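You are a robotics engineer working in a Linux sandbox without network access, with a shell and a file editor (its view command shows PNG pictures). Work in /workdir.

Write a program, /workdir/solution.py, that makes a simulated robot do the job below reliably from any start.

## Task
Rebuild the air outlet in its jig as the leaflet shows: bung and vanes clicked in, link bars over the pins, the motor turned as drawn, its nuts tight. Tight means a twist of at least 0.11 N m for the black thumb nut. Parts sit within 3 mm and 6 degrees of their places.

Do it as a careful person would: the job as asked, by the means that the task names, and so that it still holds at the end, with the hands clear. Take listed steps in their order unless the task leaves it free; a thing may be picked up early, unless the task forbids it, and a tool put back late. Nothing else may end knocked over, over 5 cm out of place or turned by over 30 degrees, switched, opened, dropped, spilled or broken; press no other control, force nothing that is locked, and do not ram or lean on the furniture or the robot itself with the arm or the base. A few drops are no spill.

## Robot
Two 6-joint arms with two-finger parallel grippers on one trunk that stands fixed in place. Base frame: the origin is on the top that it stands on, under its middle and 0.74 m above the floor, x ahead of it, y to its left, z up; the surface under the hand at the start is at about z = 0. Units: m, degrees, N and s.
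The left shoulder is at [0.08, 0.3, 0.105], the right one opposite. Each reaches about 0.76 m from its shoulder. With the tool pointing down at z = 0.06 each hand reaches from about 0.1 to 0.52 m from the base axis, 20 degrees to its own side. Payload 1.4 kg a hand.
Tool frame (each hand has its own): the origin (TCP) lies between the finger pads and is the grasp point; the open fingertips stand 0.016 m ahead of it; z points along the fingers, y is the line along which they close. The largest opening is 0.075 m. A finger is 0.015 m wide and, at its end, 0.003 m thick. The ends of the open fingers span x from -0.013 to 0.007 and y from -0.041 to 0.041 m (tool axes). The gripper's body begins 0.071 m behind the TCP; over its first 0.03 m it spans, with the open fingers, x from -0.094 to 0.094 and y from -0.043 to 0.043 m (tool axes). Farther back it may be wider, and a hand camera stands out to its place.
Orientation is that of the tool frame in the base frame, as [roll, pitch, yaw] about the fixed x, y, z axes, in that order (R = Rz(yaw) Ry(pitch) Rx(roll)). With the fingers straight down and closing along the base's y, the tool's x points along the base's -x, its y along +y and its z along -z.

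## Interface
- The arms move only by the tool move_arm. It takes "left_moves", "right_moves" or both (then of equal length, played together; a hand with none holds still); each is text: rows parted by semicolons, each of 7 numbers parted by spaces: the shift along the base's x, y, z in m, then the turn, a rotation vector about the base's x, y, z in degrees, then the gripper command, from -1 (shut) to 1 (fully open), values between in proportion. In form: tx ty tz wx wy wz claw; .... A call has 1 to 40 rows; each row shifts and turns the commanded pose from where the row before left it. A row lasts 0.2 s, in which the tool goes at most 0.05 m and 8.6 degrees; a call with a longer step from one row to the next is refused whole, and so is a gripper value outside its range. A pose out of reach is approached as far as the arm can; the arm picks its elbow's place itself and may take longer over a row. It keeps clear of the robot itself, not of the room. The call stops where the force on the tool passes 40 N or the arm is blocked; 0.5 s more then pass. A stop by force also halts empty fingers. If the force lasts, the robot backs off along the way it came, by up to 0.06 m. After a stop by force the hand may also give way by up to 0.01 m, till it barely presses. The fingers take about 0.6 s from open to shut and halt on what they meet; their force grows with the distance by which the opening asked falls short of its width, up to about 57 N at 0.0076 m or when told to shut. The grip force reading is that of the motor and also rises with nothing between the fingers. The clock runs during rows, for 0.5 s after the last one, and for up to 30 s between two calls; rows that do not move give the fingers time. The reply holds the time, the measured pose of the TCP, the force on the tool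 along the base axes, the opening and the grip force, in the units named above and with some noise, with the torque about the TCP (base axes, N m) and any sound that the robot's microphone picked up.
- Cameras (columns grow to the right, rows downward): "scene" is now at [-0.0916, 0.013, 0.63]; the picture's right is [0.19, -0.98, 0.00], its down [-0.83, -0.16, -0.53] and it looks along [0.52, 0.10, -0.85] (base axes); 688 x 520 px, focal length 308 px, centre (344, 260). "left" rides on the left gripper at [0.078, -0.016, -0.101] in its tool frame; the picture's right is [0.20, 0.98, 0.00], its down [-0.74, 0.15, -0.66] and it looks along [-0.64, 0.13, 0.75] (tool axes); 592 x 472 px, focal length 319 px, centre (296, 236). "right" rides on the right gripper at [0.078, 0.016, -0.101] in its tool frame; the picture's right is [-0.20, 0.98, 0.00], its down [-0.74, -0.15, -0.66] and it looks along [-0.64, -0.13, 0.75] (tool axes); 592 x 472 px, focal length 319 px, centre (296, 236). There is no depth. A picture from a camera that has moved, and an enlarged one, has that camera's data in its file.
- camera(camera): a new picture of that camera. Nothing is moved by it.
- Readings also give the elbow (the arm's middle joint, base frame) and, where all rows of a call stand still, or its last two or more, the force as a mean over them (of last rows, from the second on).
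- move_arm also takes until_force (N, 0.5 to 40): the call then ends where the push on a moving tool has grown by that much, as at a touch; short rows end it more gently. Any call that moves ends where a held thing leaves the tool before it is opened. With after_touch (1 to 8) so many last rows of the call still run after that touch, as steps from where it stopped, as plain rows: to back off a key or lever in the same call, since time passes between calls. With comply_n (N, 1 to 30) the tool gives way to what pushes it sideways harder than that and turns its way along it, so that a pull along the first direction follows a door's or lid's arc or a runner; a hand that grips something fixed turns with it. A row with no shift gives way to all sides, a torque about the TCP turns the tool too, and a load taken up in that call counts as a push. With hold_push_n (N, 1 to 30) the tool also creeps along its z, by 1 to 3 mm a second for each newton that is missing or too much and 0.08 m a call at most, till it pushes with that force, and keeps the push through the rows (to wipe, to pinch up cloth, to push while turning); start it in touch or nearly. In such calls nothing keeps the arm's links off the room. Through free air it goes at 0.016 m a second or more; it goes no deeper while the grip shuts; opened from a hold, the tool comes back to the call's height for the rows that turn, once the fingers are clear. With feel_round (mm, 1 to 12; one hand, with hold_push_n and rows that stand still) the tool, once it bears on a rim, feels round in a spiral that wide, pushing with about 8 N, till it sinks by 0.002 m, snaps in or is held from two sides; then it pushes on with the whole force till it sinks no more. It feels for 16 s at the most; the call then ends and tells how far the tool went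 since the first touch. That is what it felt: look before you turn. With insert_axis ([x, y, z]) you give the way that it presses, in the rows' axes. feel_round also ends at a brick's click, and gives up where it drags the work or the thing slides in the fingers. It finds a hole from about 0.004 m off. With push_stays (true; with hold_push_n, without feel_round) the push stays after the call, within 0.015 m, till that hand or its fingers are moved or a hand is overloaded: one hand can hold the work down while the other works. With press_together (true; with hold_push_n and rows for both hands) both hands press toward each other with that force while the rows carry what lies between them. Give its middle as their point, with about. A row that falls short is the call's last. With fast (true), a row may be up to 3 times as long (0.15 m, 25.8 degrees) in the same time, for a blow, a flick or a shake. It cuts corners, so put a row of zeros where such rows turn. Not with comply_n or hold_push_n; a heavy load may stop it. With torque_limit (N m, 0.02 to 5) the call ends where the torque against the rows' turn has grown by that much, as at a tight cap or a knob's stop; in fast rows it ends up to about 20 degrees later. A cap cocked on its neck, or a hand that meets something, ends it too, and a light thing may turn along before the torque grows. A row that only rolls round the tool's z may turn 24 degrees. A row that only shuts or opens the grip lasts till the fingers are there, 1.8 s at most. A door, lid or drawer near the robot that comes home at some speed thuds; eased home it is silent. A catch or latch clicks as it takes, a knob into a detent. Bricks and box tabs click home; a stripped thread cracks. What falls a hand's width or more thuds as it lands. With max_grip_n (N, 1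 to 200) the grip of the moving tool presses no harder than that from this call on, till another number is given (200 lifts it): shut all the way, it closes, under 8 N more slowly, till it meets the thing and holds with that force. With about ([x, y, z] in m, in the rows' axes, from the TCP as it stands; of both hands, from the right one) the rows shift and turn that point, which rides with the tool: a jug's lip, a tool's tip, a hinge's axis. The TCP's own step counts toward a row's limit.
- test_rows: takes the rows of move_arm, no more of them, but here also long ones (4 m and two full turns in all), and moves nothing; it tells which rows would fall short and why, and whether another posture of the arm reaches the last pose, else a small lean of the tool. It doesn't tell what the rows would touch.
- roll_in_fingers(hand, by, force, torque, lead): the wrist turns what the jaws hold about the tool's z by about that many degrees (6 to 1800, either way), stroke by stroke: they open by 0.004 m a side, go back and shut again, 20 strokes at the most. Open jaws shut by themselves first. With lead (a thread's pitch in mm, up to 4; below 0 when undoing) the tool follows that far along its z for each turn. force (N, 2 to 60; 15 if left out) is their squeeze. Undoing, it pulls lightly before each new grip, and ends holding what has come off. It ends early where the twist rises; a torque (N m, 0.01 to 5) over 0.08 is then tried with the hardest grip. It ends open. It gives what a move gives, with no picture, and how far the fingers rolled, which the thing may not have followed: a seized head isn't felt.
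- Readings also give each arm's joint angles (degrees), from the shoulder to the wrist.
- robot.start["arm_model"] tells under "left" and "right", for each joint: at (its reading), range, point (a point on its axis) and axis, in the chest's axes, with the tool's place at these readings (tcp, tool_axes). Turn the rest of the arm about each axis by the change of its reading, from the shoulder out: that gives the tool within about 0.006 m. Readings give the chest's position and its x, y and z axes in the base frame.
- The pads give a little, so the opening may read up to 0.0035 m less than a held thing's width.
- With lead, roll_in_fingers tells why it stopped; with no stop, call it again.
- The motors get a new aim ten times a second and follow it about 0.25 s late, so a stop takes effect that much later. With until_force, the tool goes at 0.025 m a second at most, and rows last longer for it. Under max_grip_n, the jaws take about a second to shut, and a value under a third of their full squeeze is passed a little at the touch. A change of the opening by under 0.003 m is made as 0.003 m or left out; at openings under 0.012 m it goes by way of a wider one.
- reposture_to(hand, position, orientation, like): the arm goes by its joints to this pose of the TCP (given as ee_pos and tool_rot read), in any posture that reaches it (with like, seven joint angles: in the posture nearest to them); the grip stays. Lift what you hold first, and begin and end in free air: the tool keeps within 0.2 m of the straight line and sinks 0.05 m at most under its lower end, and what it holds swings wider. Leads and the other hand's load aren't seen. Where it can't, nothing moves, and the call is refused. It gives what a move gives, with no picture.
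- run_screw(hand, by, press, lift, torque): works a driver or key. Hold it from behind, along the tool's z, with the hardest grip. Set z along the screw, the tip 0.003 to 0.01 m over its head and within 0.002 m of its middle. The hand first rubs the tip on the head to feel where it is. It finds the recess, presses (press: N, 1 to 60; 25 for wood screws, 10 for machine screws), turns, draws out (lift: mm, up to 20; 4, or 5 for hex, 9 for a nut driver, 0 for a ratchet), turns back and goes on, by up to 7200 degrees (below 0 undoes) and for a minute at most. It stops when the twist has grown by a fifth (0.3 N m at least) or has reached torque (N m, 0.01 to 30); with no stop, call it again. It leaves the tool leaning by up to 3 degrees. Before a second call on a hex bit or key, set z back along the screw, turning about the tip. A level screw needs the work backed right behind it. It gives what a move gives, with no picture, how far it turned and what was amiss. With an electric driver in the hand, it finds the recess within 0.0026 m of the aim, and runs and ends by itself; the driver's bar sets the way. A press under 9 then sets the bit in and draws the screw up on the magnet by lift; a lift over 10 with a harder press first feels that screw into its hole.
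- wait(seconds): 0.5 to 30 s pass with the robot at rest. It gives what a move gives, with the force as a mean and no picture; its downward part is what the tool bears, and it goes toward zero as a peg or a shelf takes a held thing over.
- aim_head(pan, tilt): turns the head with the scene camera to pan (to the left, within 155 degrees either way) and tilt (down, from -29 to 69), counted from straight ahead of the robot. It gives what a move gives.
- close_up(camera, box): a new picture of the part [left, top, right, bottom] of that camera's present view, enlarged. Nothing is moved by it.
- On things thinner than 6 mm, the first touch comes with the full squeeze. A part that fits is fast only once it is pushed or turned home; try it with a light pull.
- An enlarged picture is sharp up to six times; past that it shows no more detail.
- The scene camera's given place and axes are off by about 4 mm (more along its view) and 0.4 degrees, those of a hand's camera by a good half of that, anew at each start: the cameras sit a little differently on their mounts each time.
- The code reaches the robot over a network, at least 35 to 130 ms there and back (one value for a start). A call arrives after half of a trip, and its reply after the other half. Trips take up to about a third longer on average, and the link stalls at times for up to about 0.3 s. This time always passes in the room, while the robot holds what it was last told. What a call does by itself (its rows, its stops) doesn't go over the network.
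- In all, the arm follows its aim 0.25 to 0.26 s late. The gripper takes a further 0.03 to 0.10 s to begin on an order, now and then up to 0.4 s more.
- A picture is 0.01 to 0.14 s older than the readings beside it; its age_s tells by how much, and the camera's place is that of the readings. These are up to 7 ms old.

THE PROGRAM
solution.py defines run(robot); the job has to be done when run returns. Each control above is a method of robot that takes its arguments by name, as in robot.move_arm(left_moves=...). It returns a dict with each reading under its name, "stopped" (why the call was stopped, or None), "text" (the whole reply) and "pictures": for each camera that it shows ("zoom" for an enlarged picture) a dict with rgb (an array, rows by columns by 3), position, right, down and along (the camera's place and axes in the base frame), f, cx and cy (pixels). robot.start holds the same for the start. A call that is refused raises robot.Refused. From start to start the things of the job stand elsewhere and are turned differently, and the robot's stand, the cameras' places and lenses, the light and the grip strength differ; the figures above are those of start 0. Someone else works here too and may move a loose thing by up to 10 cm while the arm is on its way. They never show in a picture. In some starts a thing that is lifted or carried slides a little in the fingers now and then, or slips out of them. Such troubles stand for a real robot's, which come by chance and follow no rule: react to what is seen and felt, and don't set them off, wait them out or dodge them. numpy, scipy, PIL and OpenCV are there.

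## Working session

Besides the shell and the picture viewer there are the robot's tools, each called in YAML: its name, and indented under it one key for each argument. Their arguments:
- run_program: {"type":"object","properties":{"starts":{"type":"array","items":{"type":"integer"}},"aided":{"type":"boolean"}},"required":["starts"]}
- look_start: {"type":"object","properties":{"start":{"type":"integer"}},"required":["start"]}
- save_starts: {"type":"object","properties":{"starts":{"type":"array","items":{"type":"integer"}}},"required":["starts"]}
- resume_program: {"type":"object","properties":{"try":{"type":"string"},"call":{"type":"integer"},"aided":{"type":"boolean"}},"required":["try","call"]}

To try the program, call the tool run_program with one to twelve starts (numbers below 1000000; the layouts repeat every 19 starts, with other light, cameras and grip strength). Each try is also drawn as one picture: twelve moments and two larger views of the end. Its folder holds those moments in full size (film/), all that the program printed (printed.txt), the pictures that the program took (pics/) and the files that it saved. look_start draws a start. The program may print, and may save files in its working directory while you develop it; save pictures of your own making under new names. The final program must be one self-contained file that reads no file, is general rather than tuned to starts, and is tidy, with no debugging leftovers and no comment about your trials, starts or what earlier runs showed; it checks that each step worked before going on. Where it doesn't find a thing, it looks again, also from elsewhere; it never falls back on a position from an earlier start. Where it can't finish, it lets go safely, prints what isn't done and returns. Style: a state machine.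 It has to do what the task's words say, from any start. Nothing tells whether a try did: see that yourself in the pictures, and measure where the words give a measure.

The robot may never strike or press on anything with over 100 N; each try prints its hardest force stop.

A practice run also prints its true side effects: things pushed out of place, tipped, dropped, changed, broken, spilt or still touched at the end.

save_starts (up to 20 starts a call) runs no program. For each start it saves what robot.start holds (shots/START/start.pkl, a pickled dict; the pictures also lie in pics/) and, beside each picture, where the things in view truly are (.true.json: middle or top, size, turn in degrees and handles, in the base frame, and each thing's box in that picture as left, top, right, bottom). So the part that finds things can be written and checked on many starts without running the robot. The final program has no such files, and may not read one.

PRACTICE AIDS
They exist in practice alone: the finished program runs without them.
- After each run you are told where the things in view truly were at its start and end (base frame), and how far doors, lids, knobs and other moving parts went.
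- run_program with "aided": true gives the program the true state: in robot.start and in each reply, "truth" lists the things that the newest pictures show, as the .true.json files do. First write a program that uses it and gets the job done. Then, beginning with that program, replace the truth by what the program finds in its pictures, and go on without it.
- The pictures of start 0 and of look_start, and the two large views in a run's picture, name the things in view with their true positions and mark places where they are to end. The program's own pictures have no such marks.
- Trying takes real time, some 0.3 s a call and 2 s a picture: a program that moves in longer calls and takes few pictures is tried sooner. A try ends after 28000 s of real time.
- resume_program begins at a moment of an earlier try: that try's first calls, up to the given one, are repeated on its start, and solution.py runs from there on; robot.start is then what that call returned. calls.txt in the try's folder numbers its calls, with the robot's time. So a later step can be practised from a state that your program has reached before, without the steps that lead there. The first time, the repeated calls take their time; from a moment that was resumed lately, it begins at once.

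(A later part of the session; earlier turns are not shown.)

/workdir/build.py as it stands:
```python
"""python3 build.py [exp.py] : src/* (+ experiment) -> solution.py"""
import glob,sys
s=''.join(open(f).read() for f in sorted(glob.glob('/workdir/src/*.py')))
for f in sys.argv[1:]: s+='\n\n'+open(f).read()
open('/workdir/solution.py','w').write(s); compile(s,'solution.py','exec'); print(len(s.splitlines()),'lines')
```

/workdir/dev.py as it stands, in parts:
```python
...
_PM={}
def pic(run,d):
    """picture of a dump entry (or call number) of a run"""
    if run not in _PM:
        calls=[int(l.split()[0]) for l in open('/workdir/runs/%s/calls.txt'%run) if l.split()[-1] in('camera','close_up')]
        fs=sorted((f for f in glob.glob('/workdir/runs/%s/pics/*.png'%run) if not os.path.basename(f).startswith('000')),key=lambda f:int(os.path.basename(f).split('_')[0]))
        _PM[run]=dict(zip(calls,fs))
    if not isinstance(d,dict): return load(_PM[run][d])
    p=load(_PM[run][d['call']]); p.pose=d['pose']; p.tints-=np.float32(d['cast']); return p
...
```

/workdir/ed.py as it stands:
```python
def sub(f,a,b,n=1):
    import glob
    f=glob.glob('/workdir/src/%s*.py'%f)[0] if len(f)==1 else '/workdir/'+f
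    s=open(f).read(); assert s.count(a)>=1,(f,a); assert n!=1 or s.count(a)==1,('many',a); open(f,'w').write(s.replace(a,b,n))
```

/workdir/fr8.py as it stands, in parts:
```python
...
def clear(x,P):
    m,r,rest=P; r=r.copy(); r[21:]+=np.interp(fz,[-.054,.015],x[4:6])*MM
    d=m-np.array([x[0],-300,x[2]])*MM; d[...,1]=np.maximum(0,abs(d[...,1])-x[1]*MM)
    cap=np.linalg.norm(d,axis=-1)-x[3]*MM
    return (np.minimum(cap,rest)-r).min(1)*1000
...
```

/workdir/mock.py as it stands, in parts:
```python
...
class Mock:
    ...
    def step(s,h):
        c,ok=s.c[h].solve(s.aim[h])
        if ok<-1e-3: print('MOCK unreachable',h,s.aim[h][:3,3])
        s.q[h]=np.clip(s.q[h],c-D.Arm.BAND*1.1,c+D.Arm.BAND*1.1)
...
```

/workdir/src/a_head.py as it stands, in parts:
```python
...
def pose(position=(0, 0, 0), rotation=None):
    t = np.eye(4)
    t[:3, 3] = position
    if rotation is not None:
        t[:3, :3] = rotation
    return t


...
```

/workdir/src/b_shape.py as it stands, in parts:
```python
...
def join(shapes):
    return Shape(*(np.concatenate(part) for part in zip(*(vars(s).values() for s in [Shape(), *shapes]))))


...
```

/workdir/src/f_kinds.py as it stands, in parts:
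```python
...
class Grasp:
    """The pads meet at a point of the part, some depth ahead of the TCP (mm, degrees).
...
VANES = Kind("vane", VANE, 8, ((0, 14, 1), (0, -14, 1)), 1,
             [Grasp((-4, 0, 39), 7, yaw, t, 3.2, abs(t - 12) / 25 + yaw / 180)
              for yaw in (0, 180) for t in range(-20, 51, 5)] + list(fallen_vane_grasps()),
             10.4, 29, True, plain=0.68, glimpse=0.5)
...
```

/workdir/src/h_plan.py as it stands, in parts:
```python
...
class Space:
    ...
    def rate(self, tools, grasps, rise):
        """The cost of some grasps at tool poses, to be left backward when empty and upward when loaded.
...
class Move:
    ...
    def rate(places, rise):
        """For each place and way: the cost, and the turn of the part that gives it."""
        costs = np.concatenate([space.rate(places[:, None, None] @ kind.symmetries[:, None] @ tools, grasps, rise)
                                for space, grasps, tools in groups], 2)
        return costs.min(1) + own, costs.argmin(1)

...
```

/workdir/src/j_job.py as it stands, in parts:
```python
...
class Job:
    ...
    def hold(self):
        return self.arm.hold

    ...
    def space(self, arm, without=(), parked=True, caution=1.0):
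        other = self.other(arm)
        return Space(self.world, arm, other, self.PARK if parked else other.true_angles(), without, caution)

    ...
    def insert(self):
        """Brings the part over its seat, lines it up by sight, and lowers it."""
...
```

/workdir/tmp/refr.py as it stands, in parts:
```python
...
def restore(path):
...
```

```bash
cd /workdir; cat > tmp/v.py <<'E'
import sys; sys.path.insert(0,'/workdir')
from dev import *
import dev
run='035_start27'
fs=[]
for c in (242,247,252,257,298,303):
    pic(run,c); fs.append(dev._PM[run][c])
print(' '.join(fs))
E
python3 mont.py tmp/m.png 3 1 0.7 $(python3 tmp/v.py | sed 's/\.json/.png/g') runs/035_start27/n074.jpg runs/035_start27/n075.jpg runs/035_start27/n082.jpg; sed -n 200,376p src/d_fit.py
```

```text
    def __init__(self, placed, covariance, support, count):
        self.pose, self.covariance, self.support, self.count = placed, covariance, support, count


def fit_shape(shape, picture, placed, doubt, obstacles, reach, prior):
    """Moves a shape from a first pose till its edges lie on the picture's, sought so many pixels off.

    doubt is the covariance, along and about the shape's own axes, of its distance from the prior pose.
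    """
    stiff = np.linalg.inv(doubt)
    for span in reach:
        outline = Outline(shape, placed, picture, obstacles)
        if len(outline.edge) < 6:
            return Fit(placed, doubt, 0.0, 0)
        seen, across = apply(placed, outline.points), outline.across
        pull = np.c_[across, -np.sum(across * seen[:, :2], 1) / seen[:, 2]] * picture.f / seen[:, 2:] @ placed[:3, :3]
        rows = np.c_[pull, np.cross(outline.points, pull)]
        offsets, strengths = outline.search(picture, span)
        away, move = as_six(inv(prior) @ placed), np.zeros(6)
        for width in np.geomspace(0.6 * span, max(0.7, 0.15 * span), 10):
            miss = offsets - (rows @ move)[:, None]
            weight = strengths * np.exp(-0.5 * (miss / width) ** 2)
            weight /= weight.sum(1, keepdims=True) + 0.25
            total = weight.sum(1) / (2 + width ** 2)
            info = rows.T @ (rows * total[:, None]) + stiff
            aim = (weight * offsets).sum(1) / (2 + width ** 2)
            move = np.linalg.solve(info, rows.T @ aim - stiff @ away)
        placed = placed @ offset(move)
        met = ((np.abs(offsets - (rows @ move)[:, None]) < 1.3) & (strengths > 0.25)).any(1)
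    return Fit(placed, np.linalg.inv(info), met[outline.border].sum() / max(outline.border.sum(), 1), met.sum())


def colour_scores(model, picture, poses, blur=0):
    """How well a model's colours match the picture at each of many poses."""
    total = 0
    for name, weight, (points, normals) in model.patches:
        seen = points @ poses[:, :3, :3].swapaxes(1, 2) + poses[:, None, :3, 3]
        facing = np.clip(-3 * np.sum(normals @ poses[:, :3, :3].swapaxes(1, 2) * unit(seen), 2), 0, 1)
        pixels = picture.project(seen)
        match = np.where(picture.shows(pixels), picture.sample(pixels, picture.colour(name, blur))[..., 0], UNSEEN)
        total = total + weight * (np.sum(match * facing, 1) + UNSEEN / 4) / (facing.sum(1) + 1 / 4)
    return total / sum(patch[1] for patch in model.patches)


def edge_scores(outline, picture, poses, blur):
    """How near an outline lies to the picture's edges at each of many poses."""
    pixels = picture.project(outline.points @ poses[:, :3, :3].swapaxes(1, 2) + poses[:, None, :3, 3])
    near = picture.near_edges(pixels, outline.across, blur)
    return np.where(picture.shows(pixels), near, UNSEEN).sum(1) / (len(outline.points) + 1)


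def search(model, picture, guess, doubt, obstacles=None, tries=1000, wanted=4):
    """Random search round a guess for a few different poses whose edges and colours match."""
    root = np.linalg.cholesky(doubt)
    outline = Outline(model.shape, guess, picture, obstacles, 3, 110)
    if len(outline.points) < 6:
        return guess[None]

    def moved(draws):
        moves = draws @ root.T
        poses = np.tile(np.eye(4), (len(draws), 1, 1))
        poses[:, :3, 3], poses[:, :3, :3] = moves[:, :3], Rotation.from_rotvec(moves[:, 3:]).as_matrix()
        return guess @ poses

    slides = np.array([picture.project(apply(t, outline.points)) - outline.pixels for t in moved(0.01 * np.eye(6))])
    slides = 100 * slides.reshape(6, -1) / np.sqrt(len(outline.points))
    strengths, ways = np.linalg.eigh(slides @ slides.T)
    strengths = np.sqrt(np.abs(strengths)) + 1e-6
    parents, width = np.zeros((1, 6)), 1.3 * strengths.max()
    while True:
        draws = RANDOM.standard_normal((tries, 6)) * np.minimum(width / strengths, 1.3 if len(parents) == 1 else 0.5)
        draws = parents[np.arange(tries) % len(parents)] + draws @ ways.T
        draws[:len(parents)] = parents
        poses = moved(draws)
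        scores = (edge_scores(outline, picture, poses, 1 + 0.2 * width) - 0.004 * np.sum(draws ** 2, 1)
                  + 0.5 * colour_scores(model, picture, poses, 2 ** round(np.log2(0.5 + 0.2 * width)) // 1))
        order, best = np.argsort(-scores), []
        while len(order) and len(best) < (wanted if width < 1.5 else 14):
            best.append(order[0])
            order = order[np.linalg.norm((draws[order] - draws[order[0]]) @ slides, axis=1) > 2 + 0.5 * width]
        if width < 1.5:
            return poses[best][scores[best] > scores.max() - 0.15]
        parents, width = draws[best], 0.45 * width


def locate(model, picture, guess, doubt, obstacles=None, tries=1000):
    """The best fit of a model near a guess."""
    fits = [fit_shape(model.shape, picture, start, doubt, obstacles, (5, 3), guess)
            for start in search(model, picture, guess, doubt, obstacles, tries)]
    for fit in fits:
        fit.colour = colour_scores(model, picture, fit.pose[None])[0]
        away = as_six(inv(guess) @ fit.pose)
        fit.merit = fit.support + 0.5 * fit.colour - 0.003 * away @ np.linalg.solve(doubt, away)
    return max(fits, key=lambda fit: fit.merit)


def fit_frame(model, picture, guess, doubt, obstacles):
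    """The best fit of the frame.  It has many edges alike, so a fit far from the guess counts less."""
    def fitted(start, reach):
        fit = fit_shape(model.shape, picture, start, 4 * doubt + spread(2, 2, 2, 1, 1, 1), obstacles, reach, guess)
        away = as_six(inv(guess) @ fit.pose)
        fit.merit = fit.support - min(0.003 * away @ np.linalg.solve(doubt + fit.covariance, away), 0.25)
        return fit

    fits = [fitted(guess, (10, 6, 4, 3))]
    if fits[0].merit < 0.82 or np.trace(doubt[:3, :3]) > (5 * MM) ** 2:
        fits += [fitted(locate(model, picture, guess, wider, obstacles, 2500).pose, (4, 3))
                 for wider in (doubt + spread(2, 2, 2, 0.7, 0.7, 0.7), 2 * doubt)]
    return max(fits, key=lambda fit: fit.merit)


def scan(model, picture, rest, allowed, tries=3000, wanted=4):
    """Poses (base axes) at which a model's colours match, anywhere in a picture.

    rest is the model's pose but for its place on the table and its turn about the vertical.
    """
    name, _, (anchors, _) = model.patches[0]
    anchors = apply(rest, anchors)
    size = np.ptp(apply(rest, model.shape.ends.reshape(-1, 3))[:, :2], axis=0).max()
    origin, to_camera = picture.pose[:3, 3], inv(picture.pose)

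    def hits(pixels, z):
        rays = picture.ray(pixels) @ picture.pose[:3, :3].T
        return origin + rays * ((z - origin[2]) / np.minimum(rays[:, 2], -1e-3))[:, None]

    key = picture.colour(name)[::2, ::2] * (picture.covered[::2, ::2] == 0)
    v, u = np.nonzero(key > 0.4)
    points = hits(2 * np.c_[u, v], anchors[:, 2].mean())
    keep = allowed(points)
    if keep.sum() < 4:
        return []
    u, v, depth = u[keep], v[keep], apply(to_camera, points[keep])[:, 2]
    scale = picture.f / np.median(depth)
    crowd = cv2.blur(key, (int(size * scale * 1.2) + 1,) * 2)
    weight = (1.001 - crowd[v, u]) ** 4 * cv2.blur(key, (3, 3))[v, u] ** 2 * depth ** 2
    k = RANDOM.choice(len(u), tries, p=weight / weight.sum())
    yaw, anchor = RANDOM.uniform(-np.pi, np.pi, tries), RANDOM.choice(anchors, tries)
    place = (hits(2 * np.c_[u[k], v[k]], anchor[:, 2]) @ (1, 1j, 0)) - anchor @ (1, 1j, 0) * np.exp(1j * yaw)
    for width in size * np.array([0.12, 0.05, 0.02, 0.01]):
        poses = flat_pose(place.real, place.imag, 0, yaw) @ rest
        scores = colour_scores(model, picture, to_camera @ poses, 2 ** round(np.log2(0.5 + 0.15 * width * scale)) // 1)
        order, best = np.argsort(-scores * allowed(poses[:, :3, 3])), []
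        while len(order) and len(best) < 6 * wanted:
            best.append(order[0])
            order = order[(abs(place[order] - place[order[0]]) > 0.35 * size)
                          | (abs(wrap(yaw[order] - yaw[order[0]])) > 50 * DEG)]
        noise = RANDOM.standard_normal((3, tries // 3)) * width * (np.arange(tries // 3) >= len(best))
        place, yaw = (np.resize(x[best], tries // 3) for x in (place, yaw))
        place, yaw = place + noise[0] + 1j * noise[1], yaw + 3 * noise[2] / size
    return [(scores[k], poses[k]) for k in best]


def tumble(plate, picture, middle, tries=8000, kept=40, wanted=6):
    """A few poses (base axes) at which the profile of a dark plate matches, near a point and turned in any way."""
    centre, way = plate[0].mean(0), middle - picture.pose[:3, 3]
    scale, upward = picture.f / np.linalg.norm(way), way / way[2]
    turns = Rotation.from_quat(RANDOM.standard_normal((3 * tries, 4)))
    places = middle + np.outer(RANDOM.uniform(0.003, 0.04, len(turns)) - middle[2], upward)
    places[:, :2] += RANDOM.normal(0, 0.008, (len(turns), 2))
    for width in np.array([4, 2.5, 1.6, 1, 0.6]) * MM:
        axes, seen = picture.pose[:3, :3].T @ turns.as_matrix(), apply(inv(picture.pose), places)
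        pixels, ahead = (picture.project(points @ axes.swapaxes(1, 2) + seen[:, None]) for points in plate - centre)
        facing = np.sum(axes[:, :, 1] * unit(seen), 1)
        out = unit(ahead - pixels)[..., ::-1] * (-1, 1) * np.sign(facing)[:, None, None]
        dark = picture.colour("black|grey", round(0.6 * width * scale) + 1)
        inner, outer = (picture.sample(pixels + side * width * scale * out, dark)[..., 0] for side in (-1, 1))
        match = inner - outer + picture.near_edges(pixels, out, width * scale)
        scores = np.where(picture.shows(pixels), match, UNSEEN).mean(1) * np.minimum(1, 0.4 + 1.5 * abs(facing))
        order, best, quats = np.argsort(-scores)[:1500], [], turns.as_quat()
        while len(order) and len(best) < kept:
            best.append(order[0])
            order = order[np.abs(quats[order] @ quats[order[0]]) < np.cos(12 * DEG)]
        best, noise = np.resize(best, tries), RANDOM.normal(0, width, (tries, 7)) * (np.arange(tries) >= kept)[:, None]
        turns = Rotation.from_rotvec(noise[:, :3] / 0.02) * turns[best]
        places = places[best] + 0.6 * noise[:, 3:6] + 4 * noise[:, 6:] * unit(way)
        places += np.outer(np.clip(places[:, 2], 0.002, 0.05) - places[:, 2], upward)
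    return [pose(places[k], turns[k].as_matrix()) @ pose(-centre) for k in range(wanted)]
```

View /workdir/tmp/m.png

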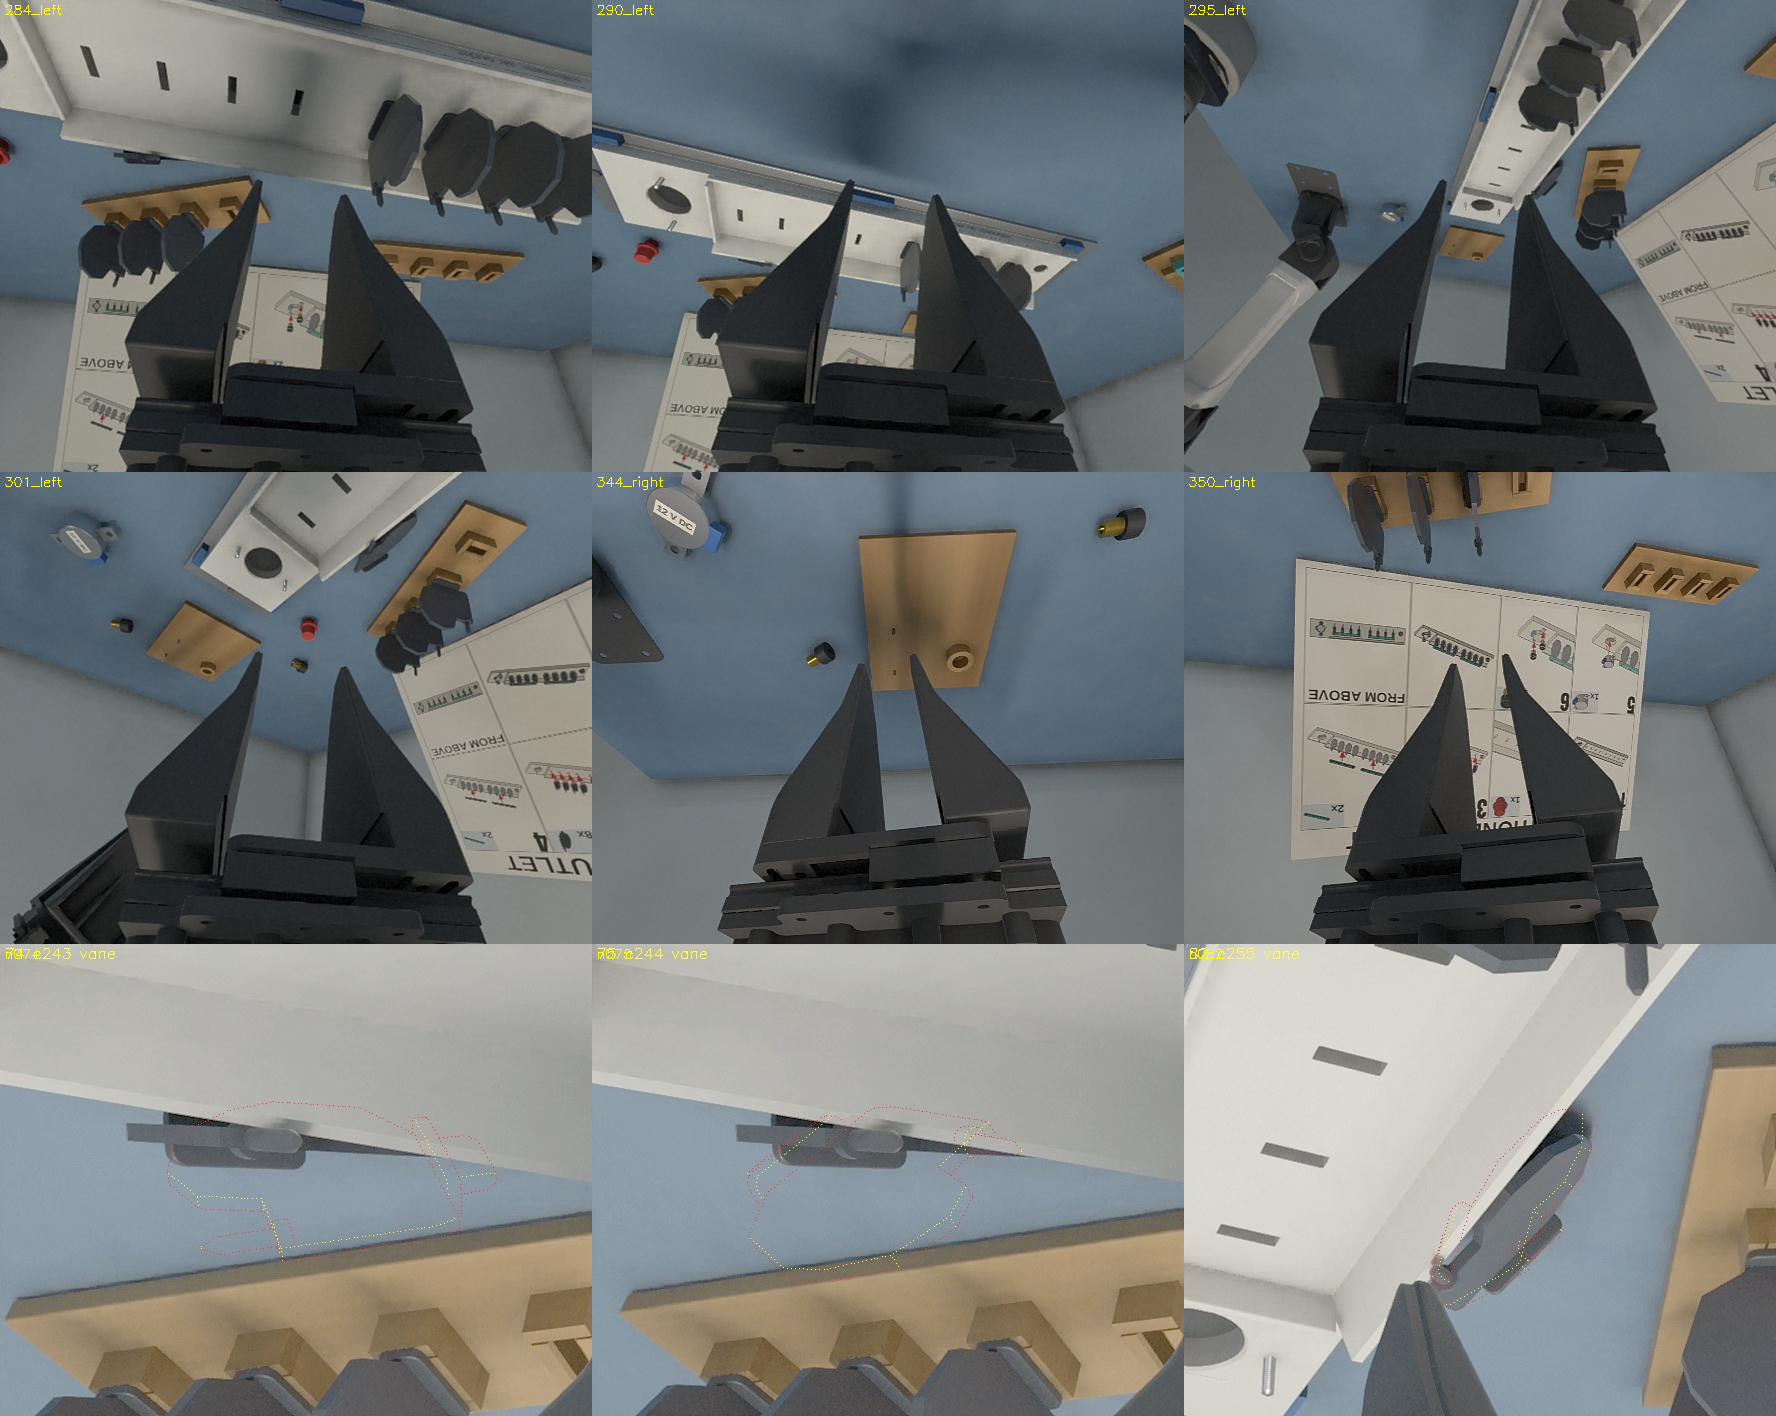

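```bash
cd /workdir; cp -r src tmp/src_ctx14a; cat > tmp/e.py <<'E'
import sys; sys.path.insert(0,'/workdir')
from ed import sub
sub('i','''        """The best pose of a thing near one of some guesses, or None.  Less is asked of what was expected there."""
''','''        """The best pose of a thing near one of some guesses, or None.

        Less is asked of what was expected there, but not of a strayed vane: seen edge on, it half fits in any tilt.
        """
''')
sub('i','''        support = best.support + 0.2 * expected
''','''        support = best.support + 0.2 * (expected and not (kind is VANES and thing.strayed))
''')
sub('j','''            print("%s: no click was heard" % self.step.name)
''','''            print("%s: no click was heard" % self.step.name)
            hold.thing.strayed = True
''')
sub('j','''            if not arm.trail:
                raise''','''            if not arm.trail:
                arm.mishaps.append(posture)
                raise''')
sub('f','''Grasp((0, 0, -8), 12.5, yaw, t, 16.5, 8, flat=False)''','''Grasp((0, 0, -8), 12.5, yaw, t, 16.5, 8, flat=False, opening=27)''')
sub('c','''BLADE_RIM = [(22, 3), (24, 8), (24, 40), (6, 40), (2, 52), (-8, 56), (-22, 52), (-30, 40), (-32, 30), (-26, 12), (-12, 3)]''',
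'''BLADE_RIM = [(22, 3), (24, 8), (24, 40), (6, 40), (2, 52), (-8, 56), (-22, 52), (-30, 40), (-32, 30), (-26, 12),
             (-12, 3)]''')
E
python3 tmp/e.py; awk 'length>120{print FILENAME": "FNR}' src/*.py
cat > tmp/c24.py <<'E'
import sys; sys.path.insert(0,'/workdir/tmp'); sys.argv=['x']
from refr import *
np.set_printoptions(precision=1,suppress=True,linewidth=200)
for run,sn in (('035_start24',171),('035_start22',193)):
    j=restore('runs/%s/snap%04d.z'%(run,sn)); t=j.step.thing
    for a in j.arms:
        a.mishaps.clear()
        for c in (1,-1):
            sp=j.space(a,[t],caution=c); g=VANES.grasps
            r=sp.rate(t.pose@np.array([x.pose for x in g]),g,.02)
            print(run,a.side,c,[(round(x.width*1000),round(float(v),1)) for x,v in zip(g,r) if np.isfinite(v)])
    print(t.pose[:3,:3].round(2).tolist(), t.pose[:3,3]*1000)
E
python3 tmp/c24.py
```

```text
035_start24 left 1 [(50, 0.6), (16, 0.9)]
035_start24 left -1 [(50, 0.4), (16, 0.6), (56, 0.9)]
035_start24 right 1 []
035_start24 right -1 []
[[0.93, -0.03, 0.37], [-0.37, -0.07, 0.93], [0.0, -1.0, -0.07]] [332.8 113.7   6.3]
035_start22 left 1 []
035_start22 left -1 []
035_start22 right 1 []
035_start22 right -1 []
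[[0.97, 0.05, 0.23], [-0.23, 0.03, 0.97], [0.04, -1.0, 0.04]] [387.4  92.7   6.3]
```

```bash
cd /workdir; python3 build.py && python3 dry.py 3 2>&1 | tail -4; python3 build.py exp/dbg.py
```

```text
2421 lines
The outlet is rebuilt.
3: | bu l(398,-52 l14)>(302,208 l14) c1.2 vl10 c0.3 vl10 c0.3 vl10 c0.5 vl14 c0.6 vr14 c0.9 vr10 c0.5 vr10 c0.3 vr10 c0.3 | li l(256,415 l4)>(335,117 l4) c0.2 | li l(213,387 l14)>(335,-48 l14) c1.2 | mo r(460,-384 l7)>(318,-174 l7) c2.4 | nu l(153,-191 l42)>(336,-173 l48) c4.9 | nu r(504,-266 l14)>(160,-39 l0) c6.9 | nu r(148,-46 l35)>(282,-170 l54) c1.5 t20 sim492 calls 259
2558 lines
```

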